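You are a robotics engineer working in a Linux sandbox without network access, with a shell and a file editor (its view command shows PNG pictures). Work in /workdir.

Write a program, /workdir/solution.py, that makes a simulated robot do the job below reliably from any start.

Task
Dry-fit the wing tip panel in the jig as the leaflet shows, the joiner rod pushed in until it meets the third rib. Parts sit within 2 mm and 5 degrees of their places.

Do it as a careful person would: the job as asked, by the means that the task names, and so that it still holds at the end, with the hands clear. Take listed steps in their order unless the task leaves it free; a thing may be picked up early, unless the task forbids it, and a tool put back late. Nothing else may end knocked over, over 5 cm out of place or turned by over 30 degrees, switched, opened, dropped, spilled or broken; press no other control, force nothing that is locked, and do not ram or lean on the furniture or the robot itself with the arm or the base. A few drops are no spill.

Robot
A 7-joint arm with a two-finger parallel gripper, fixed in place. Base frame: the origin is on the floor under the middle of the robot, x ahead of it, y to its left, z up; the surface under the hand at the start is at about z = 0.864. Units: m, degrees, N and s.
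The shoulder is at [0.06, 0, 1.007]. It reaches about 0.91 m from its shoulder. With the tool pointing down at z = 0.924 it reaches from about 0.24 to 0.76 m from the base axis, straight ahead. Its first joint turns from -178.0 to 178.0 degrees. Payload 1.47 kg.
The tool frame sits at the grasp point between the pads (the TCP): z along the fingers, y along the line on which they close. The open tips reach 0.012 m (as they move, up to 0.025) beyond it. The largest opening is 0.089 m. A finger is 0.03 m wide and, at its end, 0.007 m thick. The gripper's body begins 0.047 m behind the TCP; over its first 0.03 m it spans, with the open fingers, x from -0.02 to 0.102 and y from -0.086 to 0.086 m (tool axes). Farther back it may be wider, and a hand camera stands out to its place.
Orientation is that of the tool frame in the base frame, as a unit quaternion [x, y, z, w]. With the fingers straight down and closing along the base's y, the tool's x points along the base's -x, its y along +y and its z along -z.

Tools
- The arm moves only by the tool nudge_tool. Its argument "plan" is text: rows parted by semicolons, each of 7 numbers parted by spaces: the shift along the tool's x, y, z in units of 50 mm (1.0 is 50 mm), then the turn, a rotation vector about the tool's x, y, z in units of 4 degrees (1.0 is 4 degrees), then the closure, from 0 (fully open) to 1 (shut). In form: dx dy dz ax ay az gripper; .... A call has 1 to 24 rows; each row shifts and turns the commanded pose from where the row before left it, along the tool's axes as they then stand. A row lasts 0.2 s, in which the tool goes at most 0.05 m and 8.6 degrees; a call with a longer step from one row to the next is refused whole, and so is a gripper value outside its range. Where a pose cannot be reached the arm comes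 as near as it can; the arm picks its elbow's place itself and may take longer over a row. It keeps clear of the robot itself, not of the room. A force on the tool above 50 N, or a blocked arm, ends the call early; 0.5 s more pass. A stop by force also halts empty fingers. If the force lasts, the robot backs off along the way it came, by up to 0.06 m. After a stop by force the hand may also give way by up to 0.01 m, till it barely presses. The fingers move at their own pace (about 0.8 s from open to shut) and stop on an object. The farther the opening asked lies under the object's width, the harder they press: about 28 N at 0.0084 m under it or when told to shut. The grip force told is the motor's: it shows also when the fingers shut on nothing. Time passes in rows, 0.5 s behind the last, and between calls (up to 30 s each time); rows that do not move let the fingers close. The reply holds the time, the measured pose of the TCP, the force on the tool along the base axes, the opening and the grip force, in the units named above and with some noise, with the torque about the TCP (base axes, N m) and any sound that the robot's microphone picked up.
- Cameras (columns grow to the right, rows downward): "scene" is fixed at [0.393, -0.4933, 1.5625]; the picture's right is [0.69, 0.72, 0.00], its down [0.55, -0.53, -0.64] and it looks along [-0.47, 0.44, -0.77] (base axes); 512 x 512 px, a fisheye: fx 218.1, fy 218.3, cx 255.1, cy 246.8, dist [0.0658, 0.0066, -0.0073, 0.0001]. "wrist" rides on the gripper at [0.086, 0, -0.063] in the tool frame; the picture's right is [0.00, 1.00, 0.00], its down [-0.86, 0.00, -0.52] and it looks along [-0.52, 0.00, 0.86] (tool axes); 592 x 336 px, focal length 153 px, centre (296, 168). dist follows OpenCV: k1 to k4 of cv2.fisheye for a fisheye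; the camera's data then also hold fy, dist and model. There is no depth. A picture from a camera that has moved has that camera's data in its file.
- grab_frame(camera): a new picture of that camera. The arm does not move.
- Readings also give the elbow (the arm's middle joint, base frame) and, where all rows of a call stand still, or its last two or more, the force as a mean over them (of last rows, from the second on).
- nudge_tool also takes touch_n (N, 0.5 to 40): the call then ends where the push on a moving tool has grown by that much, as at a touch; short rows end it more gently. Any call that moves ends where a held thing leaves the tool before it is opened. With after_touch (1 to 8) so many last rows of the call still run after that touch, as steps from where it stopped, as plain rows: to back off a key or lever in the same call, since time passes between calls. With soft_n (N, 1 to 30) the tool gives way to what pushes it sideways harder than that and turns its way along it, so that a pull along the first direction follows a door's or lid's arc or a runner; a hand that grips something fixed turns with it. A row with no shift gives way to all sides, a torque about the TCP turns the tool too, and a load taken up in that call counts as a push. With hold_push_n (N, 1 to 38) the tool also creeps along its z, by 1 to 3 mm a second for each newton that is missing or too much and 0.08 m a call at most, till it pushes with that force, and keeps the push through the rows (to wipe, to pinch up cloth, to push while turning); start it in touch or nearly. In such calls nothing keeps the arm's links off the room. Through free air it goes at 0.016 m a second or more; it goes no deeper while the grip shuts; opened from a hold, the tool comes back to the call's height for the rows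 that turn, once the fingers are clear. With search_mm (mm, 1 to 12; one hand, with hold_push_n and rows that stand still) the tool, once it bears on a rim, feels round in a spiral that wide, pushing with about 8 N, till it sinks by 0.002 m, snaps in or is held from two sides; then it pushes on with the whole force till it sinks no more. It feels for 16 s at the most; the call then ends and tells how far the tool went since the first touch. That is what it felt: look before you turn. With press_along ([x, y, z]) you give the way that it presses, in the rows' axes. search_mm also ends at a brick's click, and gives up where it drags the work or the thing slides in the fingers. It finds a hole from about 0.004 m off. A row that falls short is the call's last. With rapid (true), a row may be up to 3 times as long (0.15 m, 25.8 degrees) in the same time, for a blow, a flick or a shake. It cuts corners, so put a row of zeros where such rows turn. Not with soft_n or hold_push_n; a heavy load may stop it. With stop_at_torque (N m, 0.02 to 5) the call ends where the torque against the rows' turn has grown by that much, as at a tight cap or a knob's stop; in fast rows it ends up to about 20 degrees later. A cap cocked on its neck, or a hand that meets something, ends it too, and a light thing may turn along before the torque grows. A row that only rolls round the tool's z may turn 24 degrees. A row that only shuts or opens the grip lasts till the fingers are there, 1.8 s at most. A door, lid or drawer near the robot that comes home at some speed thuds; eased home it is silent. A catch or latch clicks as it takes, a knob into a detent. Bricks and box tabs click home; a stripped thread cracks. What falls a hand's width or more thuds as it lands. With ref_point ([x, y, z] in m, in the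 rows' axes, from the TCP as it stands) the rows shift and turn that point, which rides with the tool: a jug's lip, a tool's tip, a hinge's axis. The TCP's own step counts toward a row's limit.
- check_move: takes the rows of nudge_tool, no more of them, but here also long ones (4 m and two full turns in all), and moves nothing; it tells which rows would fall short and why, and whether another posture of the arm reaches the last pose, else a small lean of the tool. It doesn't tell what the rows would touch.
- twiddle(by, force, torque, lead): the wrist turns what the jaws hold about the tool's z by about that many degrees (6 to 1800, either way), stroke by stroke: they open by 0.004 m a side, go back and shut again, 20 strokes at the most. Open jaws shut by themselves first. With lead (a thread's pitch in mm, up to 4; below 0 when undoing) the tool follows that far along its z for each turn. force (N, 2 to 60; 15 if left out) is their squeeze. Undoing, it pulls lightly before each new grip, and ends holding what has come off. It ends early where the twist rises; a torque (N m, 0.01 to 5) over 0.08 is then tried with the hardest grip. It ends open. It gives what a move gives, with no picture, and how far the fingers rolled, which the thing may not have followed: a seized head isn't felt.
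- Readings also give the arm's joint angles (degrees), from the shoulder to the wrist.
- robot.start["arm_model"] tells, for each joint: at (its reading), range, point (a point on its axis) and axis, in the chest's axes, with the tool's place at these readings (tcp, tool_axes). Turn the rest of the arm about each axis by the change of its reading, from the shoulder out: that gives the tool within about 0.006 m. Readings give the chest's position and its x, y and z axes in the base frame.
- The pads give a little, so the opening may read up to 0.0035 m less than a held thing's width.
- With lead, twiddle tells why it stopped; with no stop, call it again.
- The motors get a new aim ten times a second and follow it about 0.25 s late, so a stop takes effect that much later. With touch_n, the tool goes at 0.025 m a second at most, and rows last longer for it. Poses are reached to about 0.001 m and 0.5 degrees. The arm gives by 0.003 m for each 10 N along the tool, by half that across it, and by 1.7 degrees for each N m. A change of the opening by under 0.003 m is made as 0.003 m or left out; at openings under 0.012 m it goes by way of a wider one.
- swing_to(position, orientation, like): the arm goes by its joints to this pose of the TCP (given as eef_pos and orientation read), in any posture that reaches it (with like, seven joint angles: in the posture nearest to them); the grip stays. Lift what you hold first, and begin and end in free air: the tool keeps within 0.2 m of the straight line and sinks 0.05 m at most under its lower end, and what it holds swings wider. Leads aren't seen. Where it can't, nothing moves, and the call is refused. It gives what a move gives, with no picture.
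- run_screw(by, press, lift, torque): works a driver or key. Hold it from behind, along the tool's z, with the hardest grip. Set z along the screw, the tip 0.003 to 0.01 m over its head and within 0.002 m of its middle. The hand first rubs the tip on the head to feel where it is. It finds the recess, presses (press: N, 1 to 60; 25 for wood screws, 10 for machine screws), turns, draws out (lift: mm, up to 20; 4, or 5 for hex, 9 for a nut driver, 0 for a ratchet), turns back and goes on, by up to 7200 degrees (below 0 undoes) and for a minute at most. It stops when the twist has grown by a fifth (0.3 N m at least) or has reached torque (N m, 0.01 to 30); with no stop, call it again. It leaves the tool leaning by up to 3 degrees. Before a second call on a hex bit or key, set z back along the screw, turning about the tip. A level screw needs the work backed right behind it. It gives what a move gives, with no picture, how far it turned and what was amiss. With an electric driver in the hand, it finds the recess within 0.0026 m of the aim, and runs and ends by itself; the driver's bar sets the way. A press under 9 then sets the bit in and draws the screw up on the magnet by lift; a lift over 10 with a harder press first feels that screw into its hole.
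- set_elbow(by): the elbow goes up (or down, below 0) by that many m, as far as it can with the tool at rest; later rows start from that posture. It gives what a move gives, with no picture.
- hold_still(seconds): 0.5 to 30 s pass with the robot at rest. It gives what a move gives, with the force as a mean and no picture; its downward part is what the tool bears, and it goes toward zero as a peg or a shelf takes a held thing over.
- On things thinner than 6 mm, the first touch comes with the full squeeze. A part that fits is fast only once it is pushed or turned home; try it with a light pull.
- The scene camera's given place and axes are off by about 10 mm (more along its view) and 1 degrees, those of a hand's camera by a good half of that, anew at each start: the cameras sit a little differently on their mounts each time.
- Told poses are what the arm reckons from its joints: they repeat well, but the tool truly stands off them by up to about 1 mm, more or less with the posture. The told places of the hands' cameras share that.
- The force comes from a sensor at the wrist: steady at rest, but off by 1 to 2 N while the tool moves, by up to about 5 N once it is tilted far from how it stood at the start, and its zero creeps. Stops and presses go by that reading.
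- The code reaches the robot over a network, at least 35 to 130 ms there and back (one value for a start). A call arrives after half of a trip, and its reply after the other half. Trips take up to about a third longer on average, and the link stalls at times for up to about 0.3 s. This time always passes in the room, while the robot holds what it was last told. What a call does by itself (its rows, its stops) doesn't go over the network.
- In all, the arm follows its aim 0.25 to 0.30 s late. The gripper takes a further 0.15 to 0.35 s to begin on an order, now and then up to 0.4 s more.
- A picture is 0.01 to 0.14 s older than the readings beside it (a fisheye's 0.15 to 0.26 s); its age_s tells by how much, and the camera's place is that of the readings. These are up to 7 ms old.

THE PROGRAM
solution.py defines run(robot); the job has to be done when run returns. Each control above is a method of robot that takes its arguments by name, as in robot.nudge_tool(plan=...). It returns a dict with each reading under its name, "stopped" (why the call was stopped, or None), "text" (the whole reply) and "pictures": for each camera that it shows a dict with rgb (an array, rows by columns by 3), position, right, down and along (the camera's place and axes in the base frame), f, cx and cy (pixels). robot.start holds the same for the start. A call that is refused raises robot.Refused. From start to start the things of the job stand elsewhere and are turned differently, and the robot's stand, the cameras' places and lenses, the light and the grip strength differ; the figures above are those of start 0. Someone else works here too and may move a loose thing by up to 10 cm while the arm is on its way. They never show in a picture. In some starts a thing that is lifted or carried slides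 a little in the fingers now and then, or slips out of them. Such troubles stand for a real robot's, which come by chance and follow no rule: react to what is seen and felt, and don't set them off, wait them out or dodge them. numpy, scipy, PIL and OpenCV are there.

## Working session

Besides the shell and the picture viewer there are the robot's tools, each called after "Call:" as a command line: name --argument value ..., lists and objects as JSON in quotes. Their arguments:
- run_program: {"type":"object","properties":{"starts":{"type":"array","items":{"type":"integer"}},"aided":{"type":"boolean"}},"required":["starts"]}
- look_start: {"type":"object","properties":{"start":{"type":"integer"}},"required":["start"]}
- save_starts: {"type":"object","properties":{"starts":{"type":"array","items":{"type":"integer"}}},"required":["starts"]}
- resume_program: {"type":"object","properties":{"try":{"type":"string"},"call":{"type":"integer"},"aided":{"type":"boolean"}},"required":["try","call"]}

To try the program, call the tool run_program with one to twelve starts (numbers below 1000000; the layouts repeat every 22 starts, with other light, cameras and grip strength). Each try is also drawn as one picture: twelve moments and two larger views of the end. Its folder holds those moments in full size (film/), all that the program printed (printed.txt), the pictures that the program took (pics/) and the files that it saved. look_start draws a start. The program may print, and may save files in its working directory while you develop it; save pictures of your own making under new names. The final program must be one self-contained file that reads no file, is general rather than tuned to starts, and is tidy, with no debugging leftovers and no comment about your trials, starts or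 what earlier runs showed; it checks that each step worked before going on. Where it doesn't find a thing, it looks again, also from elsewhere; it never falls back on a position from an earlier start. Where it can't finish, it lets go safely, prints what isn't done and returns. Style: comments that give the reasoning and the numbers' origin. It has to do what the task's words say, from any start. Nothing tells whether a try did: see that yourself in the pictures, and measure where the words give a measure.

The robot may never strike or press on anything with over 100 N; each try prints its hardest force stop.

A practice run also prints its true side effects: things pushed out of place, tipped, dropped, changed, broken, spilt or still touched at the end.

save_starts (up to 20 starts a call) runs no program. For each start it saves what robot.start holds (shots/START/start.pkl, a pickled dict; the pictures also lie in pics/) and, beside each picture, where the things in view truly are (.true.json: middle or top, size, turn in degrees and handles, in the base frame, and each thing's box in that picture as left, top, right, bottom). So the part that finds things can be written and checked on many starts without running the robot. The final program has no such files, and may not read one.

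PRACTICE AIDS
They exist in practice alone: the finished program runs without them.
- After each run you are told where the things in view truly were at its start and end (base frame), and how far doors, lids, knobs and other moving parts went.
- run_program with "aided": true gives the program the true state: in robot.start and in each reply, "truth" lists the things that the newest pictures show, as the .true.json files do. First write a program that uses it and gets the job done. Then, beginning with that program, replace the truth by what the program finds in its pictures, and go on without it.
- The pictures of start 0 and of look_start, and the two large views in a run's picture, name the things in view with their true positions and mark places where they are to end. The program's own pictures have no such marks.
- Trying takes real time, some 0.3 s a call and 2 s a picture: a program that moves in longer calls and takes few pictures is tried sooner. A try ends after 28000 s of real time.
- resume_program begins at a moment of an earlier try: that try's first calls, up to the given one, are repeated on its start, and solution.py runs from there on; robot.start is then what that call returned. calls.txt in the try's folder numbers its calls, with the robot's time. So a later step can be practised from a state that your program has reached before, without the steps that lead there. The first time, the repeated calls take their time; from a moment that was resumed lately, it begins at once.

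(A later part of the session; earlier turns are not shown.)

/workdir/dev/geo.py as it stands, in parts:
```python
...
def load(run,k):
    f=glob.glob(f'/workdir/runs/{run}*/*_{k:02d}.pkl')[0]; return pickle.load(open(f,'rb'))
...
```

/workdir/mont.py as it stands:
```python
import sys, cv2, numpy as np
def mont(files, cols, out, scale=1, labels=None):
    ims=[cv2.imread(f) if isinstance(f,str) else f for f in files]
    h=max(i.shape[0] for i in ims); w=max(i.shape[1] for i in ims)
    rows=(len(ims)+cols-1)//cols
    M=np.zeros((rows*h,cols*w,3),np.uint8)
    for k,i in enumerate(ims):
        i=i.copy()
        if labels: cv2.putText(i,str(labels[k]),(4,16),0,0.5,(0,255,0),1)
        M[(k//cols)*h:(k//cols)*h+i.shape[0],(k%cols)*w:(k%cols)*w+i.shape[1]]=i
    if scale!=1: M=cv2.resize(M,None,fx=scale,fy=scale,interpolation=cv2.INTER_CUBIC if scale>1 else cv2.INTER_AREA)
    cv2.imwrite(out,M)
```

```bash
cd /workdir; ls; ls dev runs; cat dev/explib.py; cat dev/geo.py
```

```text
dev
mont.py
pics
rect.py
runs
shots
solution.py
start0
v
dev:
ba0.py
explib.py
geo.py
j1.pkl
j1.py
j2.py
j3.pkl
j3.py
p1.py
p2.pkl
p2.py
p3.py
p4.pkl
p4.py

runs:
002_start1
004_start3
005_start3
006_start3
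007_start3
008_start3
009_start3
010_start3
import numpy as np, pickle, time, os
from scipy.spatial.transform import Rotation as Rot
def down(yaw_deg):
    # tool pointing down, tool x along given yaw
    a=np.radians(yaw_deg); x=np.array([np.cos(a),np.sin(a),0]); z=np.array([0,0,-1.]); return np.column_stack([x,np.cross(z,x),z])
class Arm:
    def __init__(s,robot):
        s.r=robot; s.last=robot.start; s.g=0.0; s.n=0; s.log=[]
        s.p=np.array(robot.start['eef_pos'],float); s.R=Rot.from_quat(robot.start['orientation']).as_matrix()
    def upd(s,r):
        s.last=r; s.p=np.array(r['eef_pos'],float); s.R=Rot.from_quat(r['orientation']).as_matrix(); return r
    def rows(s,p,R,step=0.04,ang=7.0,g=None):
        g=s.g if g is None else g
        rv=Rot.from_matrix(s.R.T@R).as_rotvec(); d=np.array(p)-s.p
        n=max(1,int(np.ceil(max(np.linalg.norm(d)/step,np.degrees(np.linalg.norm(rv))/ang))))
        out=[];Rc=s.R.copy()
        for i in range(n):
            out.append(list(Rc.T@d/n/0.05)+list(np.degrees(rv)/n/4)+[g]); Rc=Rc@Rot.from_rotvec(rv/n).as_matrix()
        return out
    def go(s,p,R=None,step=0.04,ang=7.0,g=None,**kw):
        R=s.R if R is None else R
        if g is not None: s.g=g
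        rows=s.rows(p,R,step,ang)
        for i in range(0,len(rows),24):
            r=s.upd(s.r.nudge_tool(plan='; '.join(' '.join(f'{v:.5f}' for v in row) for row in rows[i:i+24]),**kw))
            if r['stopped']: break
        return r
    def shot(s,name,cam='wrist'):
        r=s.r.grab_frame(camera=cam)
        d=dict(r['pictures'][cam]); d['eef']=s.p.copy(); d['R']=s.R.copy(); d['truth']=r.get('truth'); d['q']=s.last.get('joint angles'); d['w']=s.last.get('grip_width')
        pickle.dump(d,open(f'{name}.pkl','wb'))
        return r
def wrap(a): return (a+180)%360-180
def pose(yaw,lean=0,roll=0):
    # lean>0 lowers the camera side
    return down(yaw)@Rot.from_euler('y',-lean,degrees=True).as_matrix()@Rot.from_euler('x',roll,degrees=True).as_matrix()
def yaw_of(R): return np.degrees(np.arctan2(R[1,1],R[0,1]))+90
def travel(a,p,yaw,lean=0,roll=0,safe=None,g=None):
    p=np.array(p,float)
    az=lambda q:np.degrees(np.arctan2(q[1],q[0]-0.06))
    q7=a.last['joint angles'][6]
    r0=wrap(yaw_of(a.R)-az(a.p))
    if abs(r0)>120 and r0*q7>0: r0-=360*np.sign(r0)
    r1=wrap(yaw-az(p))
    dy=(r1+az(p))-(r0+az(a.p))
    if safe is not None and a.p[2]<safe-0.002: a.go([a.p[0],a.p[1],safe])
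    top=p.copy()
    if safe is not None: top[2]=max(safe,p[2])
    if abs(dy)>150: a.go((a.p+top)/2,pose(yaw_of(a.R)+dy/2))
    r=a.go(top,pose(yaw,lean,roll),g=g)
    if top[2]!=p[2]: r=a.go(p,pose(yaw,lean,roll))
    return r
def still(a,n=2):
    return a.upd(a.r.nudge_tool(plan='; '.join([f'0 0 0 0 0 0 {a.g}']*n)))
import sys; sys.path.insert(0,'/workdir')
import numpy as np, cv2, pickle, glob
from scipy.spatial.transform import Rotation as Rot
from scipy.optimize import least_squares
from scipy.ndimage import map_coordinates
from mont import mont
np.set_printoptions(precision=3,suppress=True,linewidth=160)
def load(run,k):
    f=glob.glob(f'/workdir/runs/{run}*/*_{k:02d}.pkl')[0]; return pickle.load(open(f,'rb'))
def told(d):
    C=np.column_stack([d['right'],d['down'],d['along']]); U,_,V=np.linalg.svd(C); return U@V,np.array(d['position'])*1000
def cam(d,cal):
    # cal: t(3,mm, cam axes) r(3,deg) f cx cy k1
    C,p=told(d); return C@Rot.from_rotvec(np.radians(cal[3:6])).as_matrix(), p+C@cal[:3]
def proj(d,cal,P,cp=None):
    C,p=cam(d,cal) if cp is None else cp; Q=(P-p)@C; z=np.maximum(Q[...,2:],1e-3); n=Q[...,:2]/z
    n=n*(1+cal[9]*np.minimum((n**2).sum(-1,keepdims=True),9))
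    return n*cal[6]+cal[7:9]
def place(pose):
    R=Rot.from_euler('z',pose[3],degrees=True).as_matrix()
    if len(pose)>4: R=R@Rot.from_euler('xy',pose[4:6],degrees=True).as_matrix()
    return R,np.array(pose[:3],float)
def ortho(d,cal,c,u,v,w,h,res,gamma=1):
    xs=(np.arange(int(w/res))*res-w/2); ys=(np.arange(int(h/res))*res-h/2)
    P=np.array(c)+xs[None,:,None]*u+ys[:,None,None]*v
    m=proj(d,cal,P).astype(np.float32)
    i=cv2.remap(cv2.cvtColor(d['rgb'],cv2.COLOR_RGB2BGR),m[...,0],m[...,1],cv2.INTER_CUBIC)
    return (255*(i/255.)**gamma).astype(np.uint8)
def prism(poly,axis,lo,hi):
    """poly in the two other axes (cyclic order after axis); returns (edges[n,2,3], tris[m,3,3])"""
    poly=np.array(poly,float); n=len(poly); a,b=(axis+1)%3,(axis+2)%3
    V=np.zeros((2,n,3)); V[:,:,a]=poly[:,0]; V[:,:,b]=poly[:,1]; V[0,:,axis]=lo; V[1,:,axis]=hi
    E=[];
    for i in range(n):
        j=(i+1)%n; E+=[(V[0,i],V[0,j]),(V[1,i],V[1,j]),(V[0,i],V[1,i])]
    return np.array(E),(poly,axis,lo,hi)
def box(x0,x1,y0,y1,z0,z1): return prism([(x0,y0),(x1,y0),(x1,y1),(x0,y1)],2,z0,z1)
def inpoly(poly,q):
    a=poly; b=np.roll(poly,-1,0); y=q[:,1:2]; x=q[:,0:1]
    c=((a[:,1]>y)!=(b[:,1]>y))&(x<(b[:,0]-a[:,0])*(y-a[:,1])/(b[:,1]-a[:,1]+1e-12)+a[:,0])
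    return c.sum(1)%2==1
def hidden(P,eye,solids,eps=0.25):
    D=eye-P; D=D/np.linalg.norm(D,axis=1,keepdims=True); H=np.zeros(len(P),bool); P=P+eps*D
    for poly,ax,lo,hi in solids:
        a,b=(ax+1)%3,(ax+2)%3
        p=P[:,[a,b]]; d=D[:,[a,b]]; h=P[:,ax]; dh=D[:,ax]+1e-12
        for lev in (lo,hi):
            t=(lev-h)/dh; H|=(t>0)&inpoly(poly,p+t[:,None]*d)
        e=np.roll(poly,-1,0)-poly; w=poly[None]-p[:,None]
        den=d[:,None,0]*e[None,:,1]-d[:,None,1]*e[None,:,0]+1e-12
        t=(w[...,0]*e[None,:,1]-w[...,1]*e[None,:,0])/den; s=(w[...,0]*d[:,None,1]-w[...,1]*d[:,None,0])/den
        hh=h[:,None]+t*dh[:,None]
        H|=((t>0)&(s>=0)&(s<=1)&(hh>lo)&(hh<hi)).any(1)
    return H
def lin(d):
    if 'lin' not in d: d['lin']=(d['rgb']/255.).astype(np.float32)
    return d['lin']
def search(d,uv,nrm,tan,rng,ridge=None,along=1.0):
    s=np.arange(-rng-1.5,rng+1.51,0.25); img=lin(d)
    acc=0
    for o in (-along,0,along):
        q=(uv[:,None]+s[None,:,None]*nrm[:,None]+o*tan[:,None]).astype(np.float32)
        acc=acc+cv2.remap(img,q[...,0],q[...,1],cv2.INTER_CUBIC,borderMode=cv2.BORDER_REPLICATE)
    acc/=3
    g=np.linalg.norm(acc[:,6:-2]-acc[:,2:-6],axis=2) # centred on s[4:-4]
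    if ridge is not None:
        m=acc.mean(2); r=np.maximum(np.minimum(m[:,8:],m[:,:-8])*0+(m[:,8:]+m[:,:-8])/2-m[:,4:-4],0)*3
        g=np.where(ridge[:,None],r,g)
    s=s[4:-4]; pk=(g[:,1:-1]>=g[:,:-2])&(g[:,1:-1]>g[:,2:])
    sc=g[:,1:-1]*pk*np.exp(-0.5*(s[1:-1]/rng*1.3)**2); k=sc.argmax(1)+1; i=np.arange(len(uv))
    a,b,c=g[i,k-1],g[i,k],g[i,k+1]
    off=s[k]+0.25*0.5*(a-c)/np.minimum(a-2*b+c,-1e-9)
    return off,np.where(sc.max(1)>0,b,0)
def fingers(uv):
    x=np.abs(uv[:,0]-296); y=uv[:,1]
    return (y>300)|((y>195)&(x>52)&(x<92+(y-195)*1.3))
def samples(d,cal,pose,E,solids,step=3.0,trim=1.5,fing=True):
    R,t=place(pose); C,p=cam(d,cal)
    L=np.linalg.norm(E[:,1]-E[:,0],axis=1); n=np.maximum((L/step).astype(int),1); idx=np.repeat(np.arange(len(E)),n)
    fr=np.concatenate([(np.arange(k)+.5)/k for k in n])
    P=E[idx,0]+fr[:,None]*(E[idx,1]-E[idx,0]); W=P@R.T+t; T=((E[idx,1]-E[idx,0])/np.maximum(L[idx,None],1e-6))@R.T
    uv=proj(d,cal,W); tv=proj(d,cal,W+0.1*T)-uv; sc=np.linalg.norm(tv,axis=1)*10; tv/=sc[:,None]/10+1e-12
    ok=((W-p)@C[:,2]>20)&(uv[:,0]>5)&(uv[:,0]<586)&(uv[:,1]>5)&(uv[:,1]<330)&(np.minimum(fr,1-fr)*L[idx]*sc>trim)
    if fing: ok&=~fingers(uv)
    k=np.flatnonzero(ok); k=k[~hidden(P[k],R.T@(p-t),solids)]
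    return idx[k],fr[k],uv[k],tv[k]
def draw(d,cal,pose,E,solids,scale=3,gamma=0.7,fing=False):
    im=cv2.resize(cv2.cvtColor(d['rgb'],cv2.COLOR_RGB2BGR),None,fx=scale,fy=scale,interpolation=cv2.INTER_CUBIC); im=(255*(im/255.)**gamma).astype(np.uint8)
    _,_,uv,_=samples(d,cal,pose,E,solids,1.0,0,fing)
    for q in (uv+.5)*scale-.5: im[int(round(q[1])),int(round(q[0]))]=(0,255,0)
    return im
def fit(D,par,free,build,rngs,step=3.0,prior=None,thr=0.04,verbose=True,sep=1.8,fing=True):
    """par: dict of scalars. build(par)->(E,solids,ridge flags). pose keys x y z yaw [rx ry]; cal keys c0..c9"""
    CAL=lambda p:np.array([p[f'c{i}'] for i in range(10)]); PO=lambda p:[p['x'],p['y'],p['z'],p['yaw'],p.get('rx',0),p.get('ry',0)]
    p0=dict(par)
    for rng in rngs:
        E,solids,rid=build(par); obs=[]
        for d in D:
            idx,fr,uv,tv=samples(d,CAL(par),PO(par),E,solids,step,fing=fing)
            if not len(idx): continue
            n=np.c_[-tv[:,1],tv[:,0]]
            if sep:
                i2,_,uv2,tv2=samples(d,CAL(par),PO(par),E,solids,1.0,0,fing=fing)
                from scipy.spatial import cKDTree
                nb=cKDTree(uv2).query_ball_point(uv,sep+0.5); keep=np.ones(len(idx),bool)
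                for i,l in enumerate(nb):
                    l=np.array(l,int); dd=np.abs((uv2[l]-uv[i])@n[i]); keep[i]=not((i2[l]!=idx[i])&(dd>0.3)&(dd<sep)).any()
                idx,fr,uv,tv,n=idx[keep],fr[keep],uv[keep],tv[keep],n[keep]
                if not len(idx): continue
            off,st=search(d,uv,n,tv,rng,rid[idx]); k=st>thr
            obs.append((d,idx[k],fr[k],(uv+off[:,None]*n)[k],n[k],np.minimum(st[k]/0.12,1)))
        def res(x,split=False):
            p=dict(par); p.update(zip(free,x)); E=build(p)[0]; R,t=place(PO(p)); cal=CAL(p); out=[]
            for d,idx,fr,q,n,w in obs:
                W=(E[idx,0]+fr[:,None]*(E[idx,1]-E[idx,0]))@R.T+t
                out.append(((proj(d,cal,W)-q)*n).sum(1)*w)
            if split: return out
            out.append(np.array([(p[k]-p0[k])/(prior or {}).get(k,30) for k in free]))
            return np.concatenate(out)
        s=least_squares(res,[par[k] for k in free],loss='cauchy',f_scale=max(0.25,rng/6),max_nfev=12,diff_step=None,x_scale='jac')
        par.update(zip(free,s.x))
        if verbose: print(rng,len(s.fun),'mad',1.48*np.median(np.abs(s.fun)))
    fit.obs=obs; fit.res=res(s.x,True)
    return par
def show(par,keys): print({k:round(float(par[k]),2) for k in keys})
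CAL=lambda p:np.array([p[f'c{i}'] for i in range(10)])
PO=lambda p:[p['x'],p['y'],p['z'],p['yaw'],p.get('rx',0),p.get('ry',0)]
CK=[f'c{i}' for i in range(10)]
def grid(im,w,h,res,stepmm=10,c=(0,0),lab=20):
    im=im.copy()
    for x in np.arange(np.ceil((c[0]-w/2)/stepmm)*stepmm,c[0]+w/2,stepmm):
        px=int(round((x-c[0]+w/2)/res))
        for y in np.arange(np.ceil((c[1]-h/2)/stepmm)*stepmm,c[1]+h/2,stepmm):
            py=int(round((c[1]+h/2-y)/res)); cv2.circle(im,(px,py),1,(255,0,255) if (x%lab or y%lab) else (255,255,0),-1)
        if x%lab==0: cv2.putText(im,f'{x:.0f}',(px-10,12),0,0.4,(0,255,0),1)
    for y in np.arange(np.ceil((c[1]-h/2)/lab)*lab,c[1]+h/2,lab):
        cv2.putText(im,f'{y:.0f}',(0,int(round((c[1]+h/2-y)/res))+4),0,0.4,(0,255,0),1)
    return im
def adjust(d,cal,corr):
    """copy of view d with its told pose shifted by corr (mm, deg about the camera, base axes)"""
    C,p=told(d); C=Rot.from_rotvec(np.radians(corr[3:])).as_matrix()@C; e=dict(d); e.update(position=(p+corr[:3])/1000,right=C[:,0],down=C[:,1],along=C[:,2]); return e
def refit_views(D,par,build,rngs=(2,1.5),sp=0.4,sr=0.15,**kw):
    out=[]
    for d in D:
        d0=d.get('orig',d); q=dict(par); q.setdefault('rx',0); q.setdefault('ry',0)
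        pr={f'c{i}':(sp if i<3 else sr)*2 for i in range(6)}
        q=fit([d],q,CK[:6],build,rngs,prior=pr,verbose=False,**kw)
        C1,p1=cam(d,CAL(q)); cal=CAL(par); C=C1@Rot.from_rotvec(np.radians(cal[3:6])).as_matrix().T; p=p1-C@cal[:3]
        e=dict(d); e.update(position=p/1000,right=C[:,0],down=C[:,1],along=C[:,2]); out.append(e)
    return out
def moved(s,R,t):
    return s[0]@R.T+t
```

```bash
cd /workdir; cat dev/j3.py; cat dev/p2.py; cat dev/p4.py; cat rect.py; cat mont.py
```

```text
from geo import *
D=[load('006',k) for k in range(30)]
par=pickle.load(open('j1.pkl','rb'))
G=dict(W=330,H=190,cx0=-99,cx1=1,cx2=99,cw=8,cy=-35,ci=1.9,co=10,ch=10,cc=2,ccz=2,
 px0=-160,px1=-148,py0=-43,py1=-27,ph=28,qy0=-83,qy1=-67,qh=17,ry0=64,ry1=82,rh=5,tx0=148,tx1=160,ty0=30,ty1=82,th=5,uy0=-66,uy1=-25,uh=10,
 fy0=52.5,fy1=58.5,fh=4,fw=8,by0=85.5,by1=95.5,bh=4,bw=15,l1=59,l2=85,l3=-85,l4=-35,pitch=50,lx=0)
par.update(G)
def build(p):
    S=[]
    for x in (p['cx0'],p['cx1'],p['cx2']):
        for s in (1,-1):
            y=p['cy']; S.append(prism([(y+s*p['ci'],0),(y+s*p['co'],0),(y+s*p['co'],p['ch']),(y+s*(p['ci']+p['cc']),p['ch']),(y+s*p['ci'],p['ch']-p['ccz'])],0,x-p['cw'],x+p['cw']))
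        S.append(box(x-p['fw'],x+p['fw'],p['fy0'],p['fy1'],0,p['fh'])); S.append(box(x-p['bw'],x+p['bw'],p['by0'],p['by1'],0,p['bh']))
    S+=[box(p['px0'],p['px1'],p['py0'],p['py1'],0,p['ph']),box(p['px0'],p['px1'],p['qy0'],p['qy1'],0,p['qh']),box(p['px0'],p['px1'],p['ry0'],p['ry1'],0,p['rh']),
        box(p['tx0'],p['tx1'],p['ty0'],p['ty1'],0,p['th']),box(p['tx0'],p['tx1'],p['uy0'],p['uy1'],0,p['uh'])]
    w,h=p['W']/2,p['H']/2
    E=[s[0] for s in S]+[np.array([[(-w+8,-h,0),(w-8,-h,0)],[(w,-h+8,0),(w,h-8,0)],[(w-8,h,0),(-w+8,h,0)],[(-w,h-8,0),(-w,-h+8,0)]],float)]
    L=[[(-147,y,0),(147,y,0)] for y in (p['l1'],p['l2'],p['l3'],p['l4']-3,p['l4']+3)]+[[(p['lx']+(i-2.5)*p['pitch']+s,-85,0),(p['lx']+(i-2.5)*p['pitch']+s,59,0)] for i in range(6) for s in (-1.5,1.5)]
    E=np.vstack(E+[np.array(L,float)]); rid=np.zeros(len(E),bool); rid[-len(L):]=True
    return E,[s[1] for s in S],rid
if __name__=='__main__':
    fr=list(G)+CK+['x','y','z','yaw','rx','ry']
    par=fit(D,par,fr,build,[4,3,2,1.5],thr=0.05,step=4)
    show(par,fr); print(par['c9']); pickle.dump(par,open('j3.pkl','wb'))
    # per-view pose
    for k,d in enumerate(D):
        q=dict(par); q=fit([d],q,['x','y','z','yaw','rx','ry'],build,[2,1.5],verbose=False)
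        R,t=place(PO(q)); R0,t0=place(PO(par)); tcp=d['eef']*1000
        print(k,np.round(1.48*np.median(np.abs(fit.res[0])),2),len(fit.res[0]),(R0@R.T@(tcp-t)+t0-tcp),np.degrees(Rot.from_matrix(R0@R.T).as_rotvec()),d['q'])
from geo import *
D=[load('006',k) for k in range(42,51)]
par={k:v for k,v in pickle.load(open('j3.pkl','rb')).items() if k in CK}
par.update(x=441.2,y=224.2,z=872.5,yaw=-27,rx=0,ry=0)
TY=[-55,-47,-38,-10,0,15,30,45,60]; TZ=[22.5,25,26.5,26.8,25.5,23,19.5,15,10]
G=dict(ny=-75,nz=8,n1=12,n2=15.5,n3=20,na=-68,nb=-61,nf=10,sa=-28.4,sb=-21.6,sf=21,s1=27,s2=27,ty=75,tz=5,ba=-26.8,bb=-23.2,bf=9,b1=0,b2=1.5,b3=4.5,th=1.5,
   hy=-1,hz=13.5,hr=5.6,oy=27,oz=10,orr=4.6,pitch=28,hx=90,hy0=-62.5,hy1=62.5,hc=0,a0=-53,a1=-41,a2=31,a3=43,ah=7,hb=-8,hu=0)
G.update({f't{i}':z for i,z in enumerate(TZ)}); G.update({f'dx{i}':0 for i in range(6)}); G.update({f'dy{i}':0 for i in range(6)})
par.update(G)
def ribpoly(p):
    T=[(y,p[f't{i}']) for i,y in enumerate(TY)]
    return np.array([(p['ny'],p['nz']),(-72.5,p['n1']),(p['na'],p['n2']),(p['na'],p['nf']),(p['nb'],p['nf']),(p['nb'],p['n3'])]+T[:3]+[(p['sa'],p['s1']),(p['sa'],p['sf']),(p['sb'],p['sf']),(p['sb'],p['s2'])]+T[3:]+
      [(p['ty'],p['tz']),(p['ty'],0),(p['bb'],0),(p['bb'],p['bf']),(p['ba'],p['bf']),(p['ba'],0),(-57,p['b1']),(-66,p['b2']),(-72.5,p['b3'])])
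def sharp(E,poly,lim=25):
    a=np.roll(poly,-1,0)-poly; an=np.arctan2(a[:,1],a[:,0]); t=np.abs((an-np.roll(an,1)+np.pi)%(2*np.pi)-np.pi); return t>np.radians(lim)
KEEP=None
def build(p):
    global KEEP
    poly=ribpoly(p); E=[];S=[]
    if KEEP is None: KEEP=np.c_[np.ones((len(poly),2),bool),sharp(None,poly,40)].ravel()
    for i,kind in enumerate('oboobo'):
        x=(i-2.5)*p['pitch']+p[f'dx{i}']; e,s=prism(poly+[p[f'dy{i}'],0],0,x-p['th'],x+p['th']); E.append(e[KEEP]); S.append(s)
        cy,cz,r=(p['hy'],p['hz'],p['hr']) if kind=='b' else (p['oy'],p['oz'],p['orr'])
        an=np.arange(12)*np.pi/6; e,_=prism(np.c_[cy+p[f'dy{i}']+r*1.02*np.cos(an),cz+r*1.02*np.sin(an)],0,x-p['th'],x+p['th']); E.append(e.reshape(-1,3,2,3)[:,:2].reshape(-1,2,3))
    for b in (box(p['hc']-p['hx'],p['hc']+p['hx'],p['hy0'],p['hy1'],p['hb'],p['hu']),box(p['hc']-p['hx'],p['hc']+p['hx'],p['a0'],p['a1'],p['hu'],p['ah']),box(p['hc']-p['hx'],p['hc']+p['hx'],p['a2'],p['a3'],p['hu'],p['ah'])):
        E.append(b[0]); S.append(b[1])
    E=np.vstack(E); return E,S,np.zeros(len(E),bool)
if __name__=='__main__':
    kw=dict(thr=0.03,step=2.5)
    par=fit(D,par,['x','y','z','yaw'],build,[4,3],**kw); show(par,['x','y','z','yaw'])
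    pr={k:1.5 for k in G}; pr.update({f'dx{i}':.5 for i in range(6)}); pr.update({f'dy{i}':.5 for i in range(6)})
    for it in range(3):
        D=refit_views(D,par,build,**kw)
        par=fit(D,par,['x','y','z','yaw']+list(G),build,[3,2] if it==0 else [1.5],prior=pr,**kw)
    show(par,['x','y','z','yaw']+list(G)); pickle.dump((par,D),open('p2.pkl','wb'))
    E,S,_=build(par)
    mont([draw(D[k],CAL(par),PO(par),E,S,3,0.5)[::-1,::-1][200:900,400:1400] for k in (5,8)],2,'../v/a.png')
from geo import *
D=[load('006',k) for k in range(30,42)]
par={k:v for k,v in pickle.load(open('j3.pkl','rb')).items() if k in CK}
par.update(x=116,y=417,z=875.5,yaw=-47,rx=0,ry=0)
G=dict(L=147.5,th=1.5,h=18,sw=1.8,sd=9,ex=0,ey0=20.7,ey1=46.7,ez=7,eh0=8,eh1=1,nw=1.8,nd=6,tx=0,ty=-24,tz=5,tw=3,tl=136.5,by0=-54,by1=50,bx=80,bz=-11,bt=-8,cx0=68,cx1=80,cz=6.9)
par.update(G)
X=np.arange(6)*50-125.
def build(p):
    S=[]
    poly=[(0,-p['L'])]+[(p['h'],-p['L'])]+[q for x in X for q in ((p['h'],x-p['sw']),(p['sd'],x-p['sw']),(p['sd'],x+p['sw']),(p['h'],x+p['sw']))]+[(p['h'],p['L']),(0,p['L'])]
    S.append(prism(poly,1,-p['th'],p['th']))
    poly=[(p['ex']-p['L'],p['ey1']),(p['ex']-p['L'],p['ey0'])]+[q for x in X+p['ex'] for q in ((x-p['nw'],p['ey0']),(x-p['nw'],p['ey0']+p['nd']),(x+p['nw'],p['ey0']+p['nd']),(x+p['nw'],p['ey0']))]+[(p['ex']+p['L'],p['ey0']),(p['ex']+p['L'],p['ey1'])]
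    e,_=prism(poly,2,0,1); e[...,2]=p['ez']+e[...,2]*(p['eh0']+(p['eh1']-p['eh0'])*(e[...,1]-p['ey0'])/(p['ey1']-p['ey0']))
    S.append((e,prism([(p['ey0'],p['ez']),(p['ey1'],p['ez']),(p['ey1'],p['ez']+p['eh1']),(p['ey0'],p['ez']+p['eh0'])],0,p['ex']-p['L'],p['ex']+p['L'])[1]))
    S.append(box(p['tx']-p['tl'],p['tx']+p['tl'],p['ty']-p['tw'],p['ty']+p['tw'],p['tz'],p['tz']+2*p['tw']))
    S.append(box(-p['bx'],p['bx'],p['by0'],p['by1'],p['bz'],p['bt']))
    for s in (1,-1): S.append(box(*sorted((s*p['cx0'],s*p['cx1'])),p['by0'],p['by1'],p['bt'],p['cz']))
    E=np.vstack([s[0] for s in S]); return E,[s[1] for s in S],np.zeros(len(E),bool)
if __name__=='__main__':
    kw=dict(thr=0.03,step=2.5)
    par=fit(D,par,['x','y','z','yaw'],build,[4,3],**kw); show(par,['x','y','z','yaw'])
    pr={k:1.5 for k in G}
    for it in range(3):
        D=refit_views(D,par,build,**kw)
        par=fit(D,par,['x','y','z','yaw']+list(G),build,[3,2] if it==0 else [1.5],prior=pr,**kw)
    show(par,['x','y','z','yaw']+list(G)); pickle.dump((par,D),open('p4.pkl','wb'))
    E,S,_=build(par); cal=CAL(par); R,t=place(PO(par))
    a=np.hstack([draw(D[k],cal,PO(par),E,S,3,0.6)[::-1,::-1][250:850,x:x+1000] for k,x in ((0,100),(7,400))])
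    def V(k,c,u,v,w,h,res,cc):
        im=ortho(D[k],cal,t+R@c,R@u,R@v,w,h,res,0.7); return grid(im,w,h,res,2,cc,10)
    b=np.hstack([V(0,[-110,35,13],[1,0,0],[0,-1,0],100,30,.1,(-110,35)),V(1,[-110,1.5,10],[1,0,0],[0,0,-1],100,30,.1,(-110,10))])
    c=np.hstack([V(7,[147.5,0,5],[0,1,0],[0,0,-1],125,40,.125,(0,5)),V(7,[80,0,5],[0,1,0],[0,0,-1],125,40,.125,(0,5))])
    cv2.imwrite('../v/a.png',np.vstack([a,b,c]))
import numpy as np, cv2, pickle
def proj(d,P):
    Q=P-d['position']; z=Q@d['along']; return np.stack([d['cx']+d['f']*(Q@d['right'])/z, d['cy']+d['f']*(Q@d['down'])/z],-1)
def ortho(d,c,u,v,w,h,res):
    xs=(np.arange(int(w/res))*res-w/2); ys=(np.arange(int(h/res))*res-h/2)
    P=c+xs[None,:,None]*u+ys[:,None,None]*v
    m=proj(d,P).astype(np.float32)
    return cv2.remap(cv2.cvtColor(d['rgb'],cv2.COLOR_RGB2BGR),m[...,0],m[...,1],cv2.INTER_CUBIC)
def proj_fish(d,P):
    Q=P-d['position']; x=Q@d['right']; y=Q@d['down']; z=Q@d['along']; r=np.hypot(x,y)+1e-12; t=np.arctan2(r,z); k=d['dist']
    td=t*(1+k[0]*t**2+k[1]*t**4+k[2]*t**6+k[3]*t**8)
    return np.stack([d['cx']+d['f']*td*x/r,d['cy']+d['fy']*td*y/r],-1)
_p=proj
def proj(d,P): return proj_fish(d,P) if d.get('model')=='fisheye' else _p(d,P)
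import glob
def load(run,k):
    f=glob.glob(f'runs/{run}*/*_{k:02d}.pkl')[0]; return pickle.load(open(f,'rb'))
def bgr(d,gamma=1): 
    i=cv2.cvtColor(d['rgb'],cv2.COLOR_RGB2BGR)
    return (255*(i/255.)**gamma).astype(np.uint8)
import sys, cv2, numpy as np
def mont(files, cols, out, scale=1, labels=None):
    ims=[cv2.imread(f) if isinstance(f,str) else f for f in files]
    h=max(i.shape[0] for i in ims); w=max(i.shape[1] for i in ims)
    rows=(len(ims)+cols-1)//cols
    M=np.zeros((rows*h,cols*w,3),np.uint8)
    for k,i in enumerate(ims):
        i=i.copy()
        if labels: cv2.putText(i,str(labels[k]),(4,16),0,0.5,(0,255,0),1)
        M[(k//cols)*h:(k//cols)*h+i.shape[0],(k%cols)*w:(k%cols)*w+i.shape[1]]=i
    if scale!=1: M=cv2.resize(M,None,fx=scale,fy=scale,interpolation=cv2.INTER_CUBIC if scale>1 else cv2.INTER_AREA)
    cv2.imwrite(out,M)
```

View /workdir/start0/pics/000_scene.png

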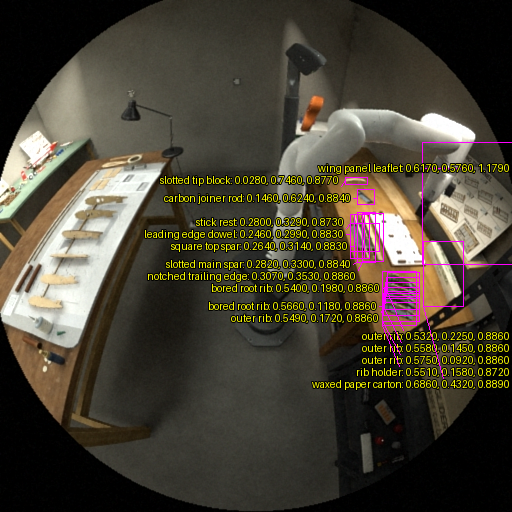

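View /workdir/start0/pics/000_wrist.png

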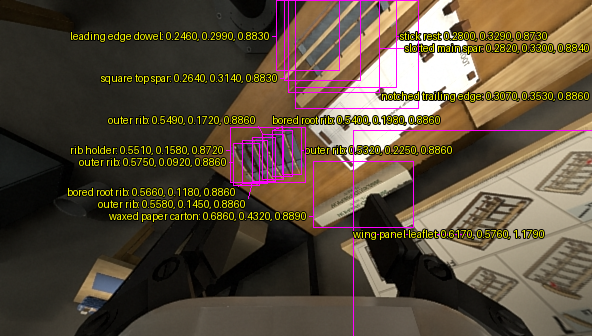

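```bash
cd /workdir; ls shots/3 shots/3/pics; cat shots/3/pics/*wrist.true.json | python3 -c "
import json,sys
d=json.load(sys.stdin)
print(type(d))
for t in (d if isinstance(d,list) else d.get('things',d)): print(t)
"; ls runs/006_start3 | head -80; cat runs/010_start3/printed.txt | head -30
```

```text
shots/3:
pics
start.pkl

shots/3/pics:
000_scene.json
000_scene.png
000_scene.true.json
000_wrist.json
000_wrist.png
000_wrist.true.json
<class 'dict'>
{'name': 'slotted main spar', 'centre': [0.116, 0.417, 0.884], 'size': [0.295, 0.003, 0.018], 'yaw': -47.0, 'tilt': 0, 'foot_top_z': [0.875, 0.893]}
{'name': 'notched trailing edge', 'centre': [0.14, 0.44, 0.886], 'size': [0.295, 0.026, 0.008], 'yaw': -47.0, 'tilt': 0, 'foot_top_z': [0.882, 0.89], 'box': [308, 0, 341, 27]}
{'name': 'bored root rib', 'centre': [0.479, 0.205, 0.886], 'size': [0.003, 0.15, 0.027], 'yaw': -27.0, 'tilt': 0, 'foot_top_z': [0.872, 0.899], 'box': [225, 138, 284, 164]}
{'name': 'bored root rib', 'centre': [0.404, 0.243, 0.886], 'size': [0.003, 0.15, 0.027], 'yaw': -27.0, 'tilt': 0, 'foot_top_z': [0.872, 0.899], 'box': [234, 103, 299, 135]}
{'name': 'outer rib', 'centre': [0.379, 0.256, 0.886], 'size': [0.003, 0.15, 0.027], 'yaw': -27.0, 'tilt': 0, 'foot_top_z': [0.872, 0.899], 'box': [238, 90, 305, 124]}
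{'name': 'outer rib', 'centre': [0.429, 0.231, 0.886], 'size': [0.003, 0.15, 0.027], 'yaw': -27.0, 'tilt': 0, 'foot_top_z': [0.872, 0.899], 'box': [231, 116, 294, 145]}
{'name': 'outer rib', 'centre': [0.454, 0.218, 0.886], 'size': [0.003, 0.15, 0.027], 'yaw': -27.0, 'tilt': 0, 'foot_top_z': [0.872, 0.899], 'box': [228, 127, 289, 155]}
{'name': 'outer rib', 'centre': [0.504, 0.193, 0.886], 'size': [0.003, 0.15, 0.027], 'yaw': -27.0, 'tilt': 0, 'foot_top_z': [0.872, 0.899], 'box': [222, 148, 280, 172]}
{'name': 'slotted tip block', 'centre': [0.039, 0.669, 0.877], 'size': [0.02, 0.143, 0.027], 'yaw': -143.0, 'tilt': 0, 'foot_top_z': [0.864, 0.891]}
{'name': 'leading edge dowel', 'centre': [0.081, 0.384, 0.883], 'size': [0.273, 0.006, 0.006], 'yaw': -47.0, 'tilt': 13, 'foot_top_z': [0.879, 0.886]}
{'name': 'square top spar', 'centre': [0.098, 0.4, 0.883], 'size': [0.273, 0.006, 0.006], 'yaw': -47.0, 'tilt': 0, 'foot_top_z': [0.88, 0.886]}
{'name': 'carbon joiner rod', 'centre': [-0.094, 0.614, 0.884], 'size': [0.13, 0.01, 0.01], 'yaw': -58.0, 'tilt': 13, 'foot_top_z': [0.878, 0.89]}
{'name': 'rib holder', 'centre': [0.44, 0.222, 0.872], 'size': [0.18, 0.125, 0.016], 'yaw': -27.0, 'tilt': 0, 'foot_top_z': [0.864, 0.88], 'box': [226, 83, 302, 173]}
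{'name': 'wing panel leaflet', 'centre': [0.476, 0.646, 1.179], 'size': [0.42, 0.136, 0.29], 'yaw': -45.0, 'tilt': 0, 'foot_top_z': [1.034, 1.324], 'box': [383, 119, 592, 336]}
{'name': 'waxed paper carton', 'centre': [0.544, 0.502, 0.889], 'size': [0.31, 0.05, 0.05], 'yaw': -51.0, 'tilt': 0, 'foot_top_z': [0.864, 0.914], 'box': [317, 128, 447, 214]}
{'name': 'stick rest', 'centre': [0.114, 0.416, 0.873], 'size': [0.16, 0.104, 0.018], 'yaw': -47.0, 'tilt': 0, 'foot_top_z': [0.864, 0.882]}
blk_51.pkl
blk_52.pkl
blk_53.pkl
blk_54.pkl
blk_55.pkl
blk_56.pkl
calls.txt
film
film.png
jig_00.pkl
jig_01.pkl
jig_02.pkl
jig_03.pkl
jig_04.pkl
jig_05.pkl
jig_06.pkl
jig_07.pkl
jig_08.pkl
jig_09.pkl
jig_10.pkl
jig_11.pkl
jig_12.pkl
jig_13.pkl
jig_14.pkl
jig_15.pkl
jig_16.pkl
jig_17.pkl
jig_18.pkl
jig_19.pkl
jig_20.pkl
jig_21.pkl
jig_22.pkl
jig_23.pkl
jig_24.pkl
jig_25.pkl
jig_26.pkl
jig_27.pkl
jig_28.pkl
jig_29.pkl
pics
printed.txt
rib_42.pkl
rib_43.pkl
rib_44.pkl
rib_45.pkl
rib_46.pkl
rib_47.pkl
rib_48.pkl
rib_49.pkl
rib_50.pkl
rod_57.pkl
rod_58.pkl
rod_59.pkl
rod_60.pkl
solution.py
stick_30.pkl
stick_31.pkl
stick_32.pkl
stick_33.pkl
stick_34.pkl
stick_35.pkl
stick_36.pkl
stick_37.pkl
stick_38.pkl
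stick_39.pkl
stick_40.pkl
stick_41.pkl
```

```bash
cd /workdir; cat > /tmp/a.py <<'E'
import sys; sys.path.insert(0,'/workdir/dev')
from geo import *
ks=[0,5,12,20,30,37,42,47,51,54,57,59]
ims=[]
for k in ks:
    d=load('006',k); print(k,d['eef'],d['q'],d['w']); ims.append(cv2.cvtColor(d['rgb'],cv2.COLOR_RGB2BGR))
mont(ims,3,'v/a.png',1,ks)
E
python3 /tmp/a.py; cat runs/006_start3/solution.py | tail -50
```

```text
0 [0.232 0.505 1.08 ] [62.8, 11.3, 9.6, 84.6, -1.9, 84.1, 29.3] 0.0888
5 [0.15  0.491 0.93 ] [67.6, 7.8, 12.6, 114.0, -2.4, 58.4, 38.4] 0.0888
12 [0.254 0.526 0.93 ] [63.0, 19.0, 7.9, 98.9, -3.2, 62.1, 118.9] 0.0888
20 [0.192 0.591 0.929] [60.5, 29.9, 22.0, 84.8, -11.6, 67.6, -48.9] 0.0888
30 [-0.004  0.484  0.925] [81.3, 6.2, 16.7, 117.0, -2.0, 57.2, 56.1] 0.0888
37 [0.21  0.313 0.925] [61.1, -24.2, -9.6, 150.7, 26.8, 52.3, 83.1] 0.0888
42 [0.426 0.195 1.   ] [47.4, -12.3, -17.8, 123.8, -4.0, 67.9, -31.7] 0.0888
47 [0.439 0.223 0.93 ] [43.4, 10.0, -23.8, 111.5, 22.1, 78.3, 38.4] 0.0888
51 [0.039 0.669 0.921] [86.8, 44.7, 8.7, 60.3, -6.0, 75.5, 57.7] 0.0888
54 [0.039 0.668 0.919] [73.4, 48.7, 34.0, 59.7, -25.3, 78.3, -114.0] 0.0888
57 [-0.094  0.614  0.92 ] [97.5, 34.9, 9.3, 76.5, -5.6, 69.1, 75.1] 0.0888
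59 [-0.105  0.631  0.92 ] [89.7, 41.5, 23.8, 68.5, -16.2, 73.2, -9.0] 0.0888
def travel(a,p,yaw,lean=0,roll=0,safe=None,g=None):
    p=np.array(p,float)
    az=lambda q:np.degrees(np.arctan2(q[1],q[0]-0.06))
    q7=a.last['joint angles'][6]
    r0=wrap(yaw_of(a.R)-az(a.p))
    if abs(r0)>120 and r0*q7>0: r0-=360*np.sign(r0)
    r1=wrap(yaw-az(p))
    dy=(r1+az(p))-(r0+az(a.p))
    if safe is not None and a.p[2]<safe-0.002: a.go([a.p[0],a.p[1],safe])
    top=p.copy()
    if safe is not None: top[2]=max(safe,p[2])
    if abs(dy)>150: a.go((a.p+top)/2,pose(yaw_of(a.R)+dy/2))
    r=a.go(top,pose(yaw,lean,roll),g=g)
    if top[2]!=p[2]: r=a.go(p,pose(yaw,lean,roll))
    return r
def still(a,n=2):
    return a.upd(a.r.nudge_tool(plan='; '.join([f'0 0 0 0 0 0 {a.g}']*n)))
def run(robot):
    a=Arm(robot)
    r=a.upd(robot.swing_to(position=[0.25,0.4,1.15],orientation=list(Rot.from_matrix(down(45)).as_quat()),like=[60,-10,0,70,0,80,15])); print(r['text'])
    def fr(c,yaw):
        u=np.array([np.cos(np.radians(yaw)),np.sin(np.radians(yaw)),0]); v=np.array([-u[1],u[0],0]); return lambda x,y,z:np.array([c[0],c[1],z])+u*x+v*y
    k=[0]
    def S(tag,p,yaw,lean=0,roll=0,safe=0.96):
        r=travel(a,p,yaw,lean,roll,safe); still(a)
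        print(tag,k[0],np.round(a.p-p,4),r['stopped'],a.last['joint angles']); a.shot(f'{tag}_{k[0]:02d}'); k[0]+=1
    J=fr([0.254,0.526],-47)
    S('jig',J(0,-0.03,1.08),43); S('jig',J(0,-0.03,1.0),43)
    for x in (-0.13,-0.045,0.045,0.13):
        S('jig',J(x,-0.02,0.93),43); S('jig',J(x,-0.10,0.93),43)
    for yaw,sg in ((-47,1),(133,-1)):
        S('jig',J(-0.04*sg,0,1.03),yaw)
        for x in (0.09,0,-0.09,-0.17):
            S('jig',J(x*sg,0.0,0.93),yaw)
        S('jig',J(0,0,0.98),yaw,-20); S('jig',J(0.0,0,0.98),yaw,20)
        S('jig',J(0.12*sg,-0.04,0.925),yaw,25);S('jig',J(-0.05*sg,-0.04,0.925),yaw,25)
    S('jig',J(0,0,0.98),88,0,15); S('jig',J(0,0,0.98),-2,0,-15)
    T=fr([0.114,0.416],-47)
    for x in (-0.13,0,0.13): S('stick',T(x,-0.04,0.925),43); S('stick',T(x,0.0,0.925),43,25)
    for yaw,sg in ((-47,1),(133,-1)):
        S('stick',T(0.09*sg,0,0.925),yaw); S('stick',T(0.14*sg,0.0,0.925),yaw,25); S('stick',T(0.02*sg,0.0,0.925),yaw,25)
    H=fr([0.44,0.222],-27)
    S('rib',H(0,-0.03,1.0),63); S('rib',H(0,-0.02,0.93),63); S('rib',H(0,0.04,0.93),63,25)
    S('rib',H(0,0,0.93),-27); S('rib',H(0.06,0,0.93),-27,25); S('rib',H(0.0,0,0.93),-27,25)
    S('rib',H(0,0,0.93),153); S('rib',H(-0.07,0,0.93),153,25); S('rib',H(-0.0,0,0.93),153,25)
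    B=fr([0.039,0.669],-143)
    S('blk',B(0,0,0.92),37,0,0,1.0); S('blk',B(-0.01,0,0.915),37,25); S('blk',B(0,0,0.92),127); S('blk',B(0,0,0.92),217);S('blk',B(0.01,0,0.915),217,25); S('blk',B(0,0,0.92),-53)
    D=fr([-0.094,0.614],-58)
    S('rod',D(0,0,0.92),32); S('rod',D(0,0,0.92),32,25); S('rod',D(-0.02,0,0.92),122);S('rod',D(-0.05,0,0.92),122,25)
    a.go(a.p+[0,0,0.1])
```

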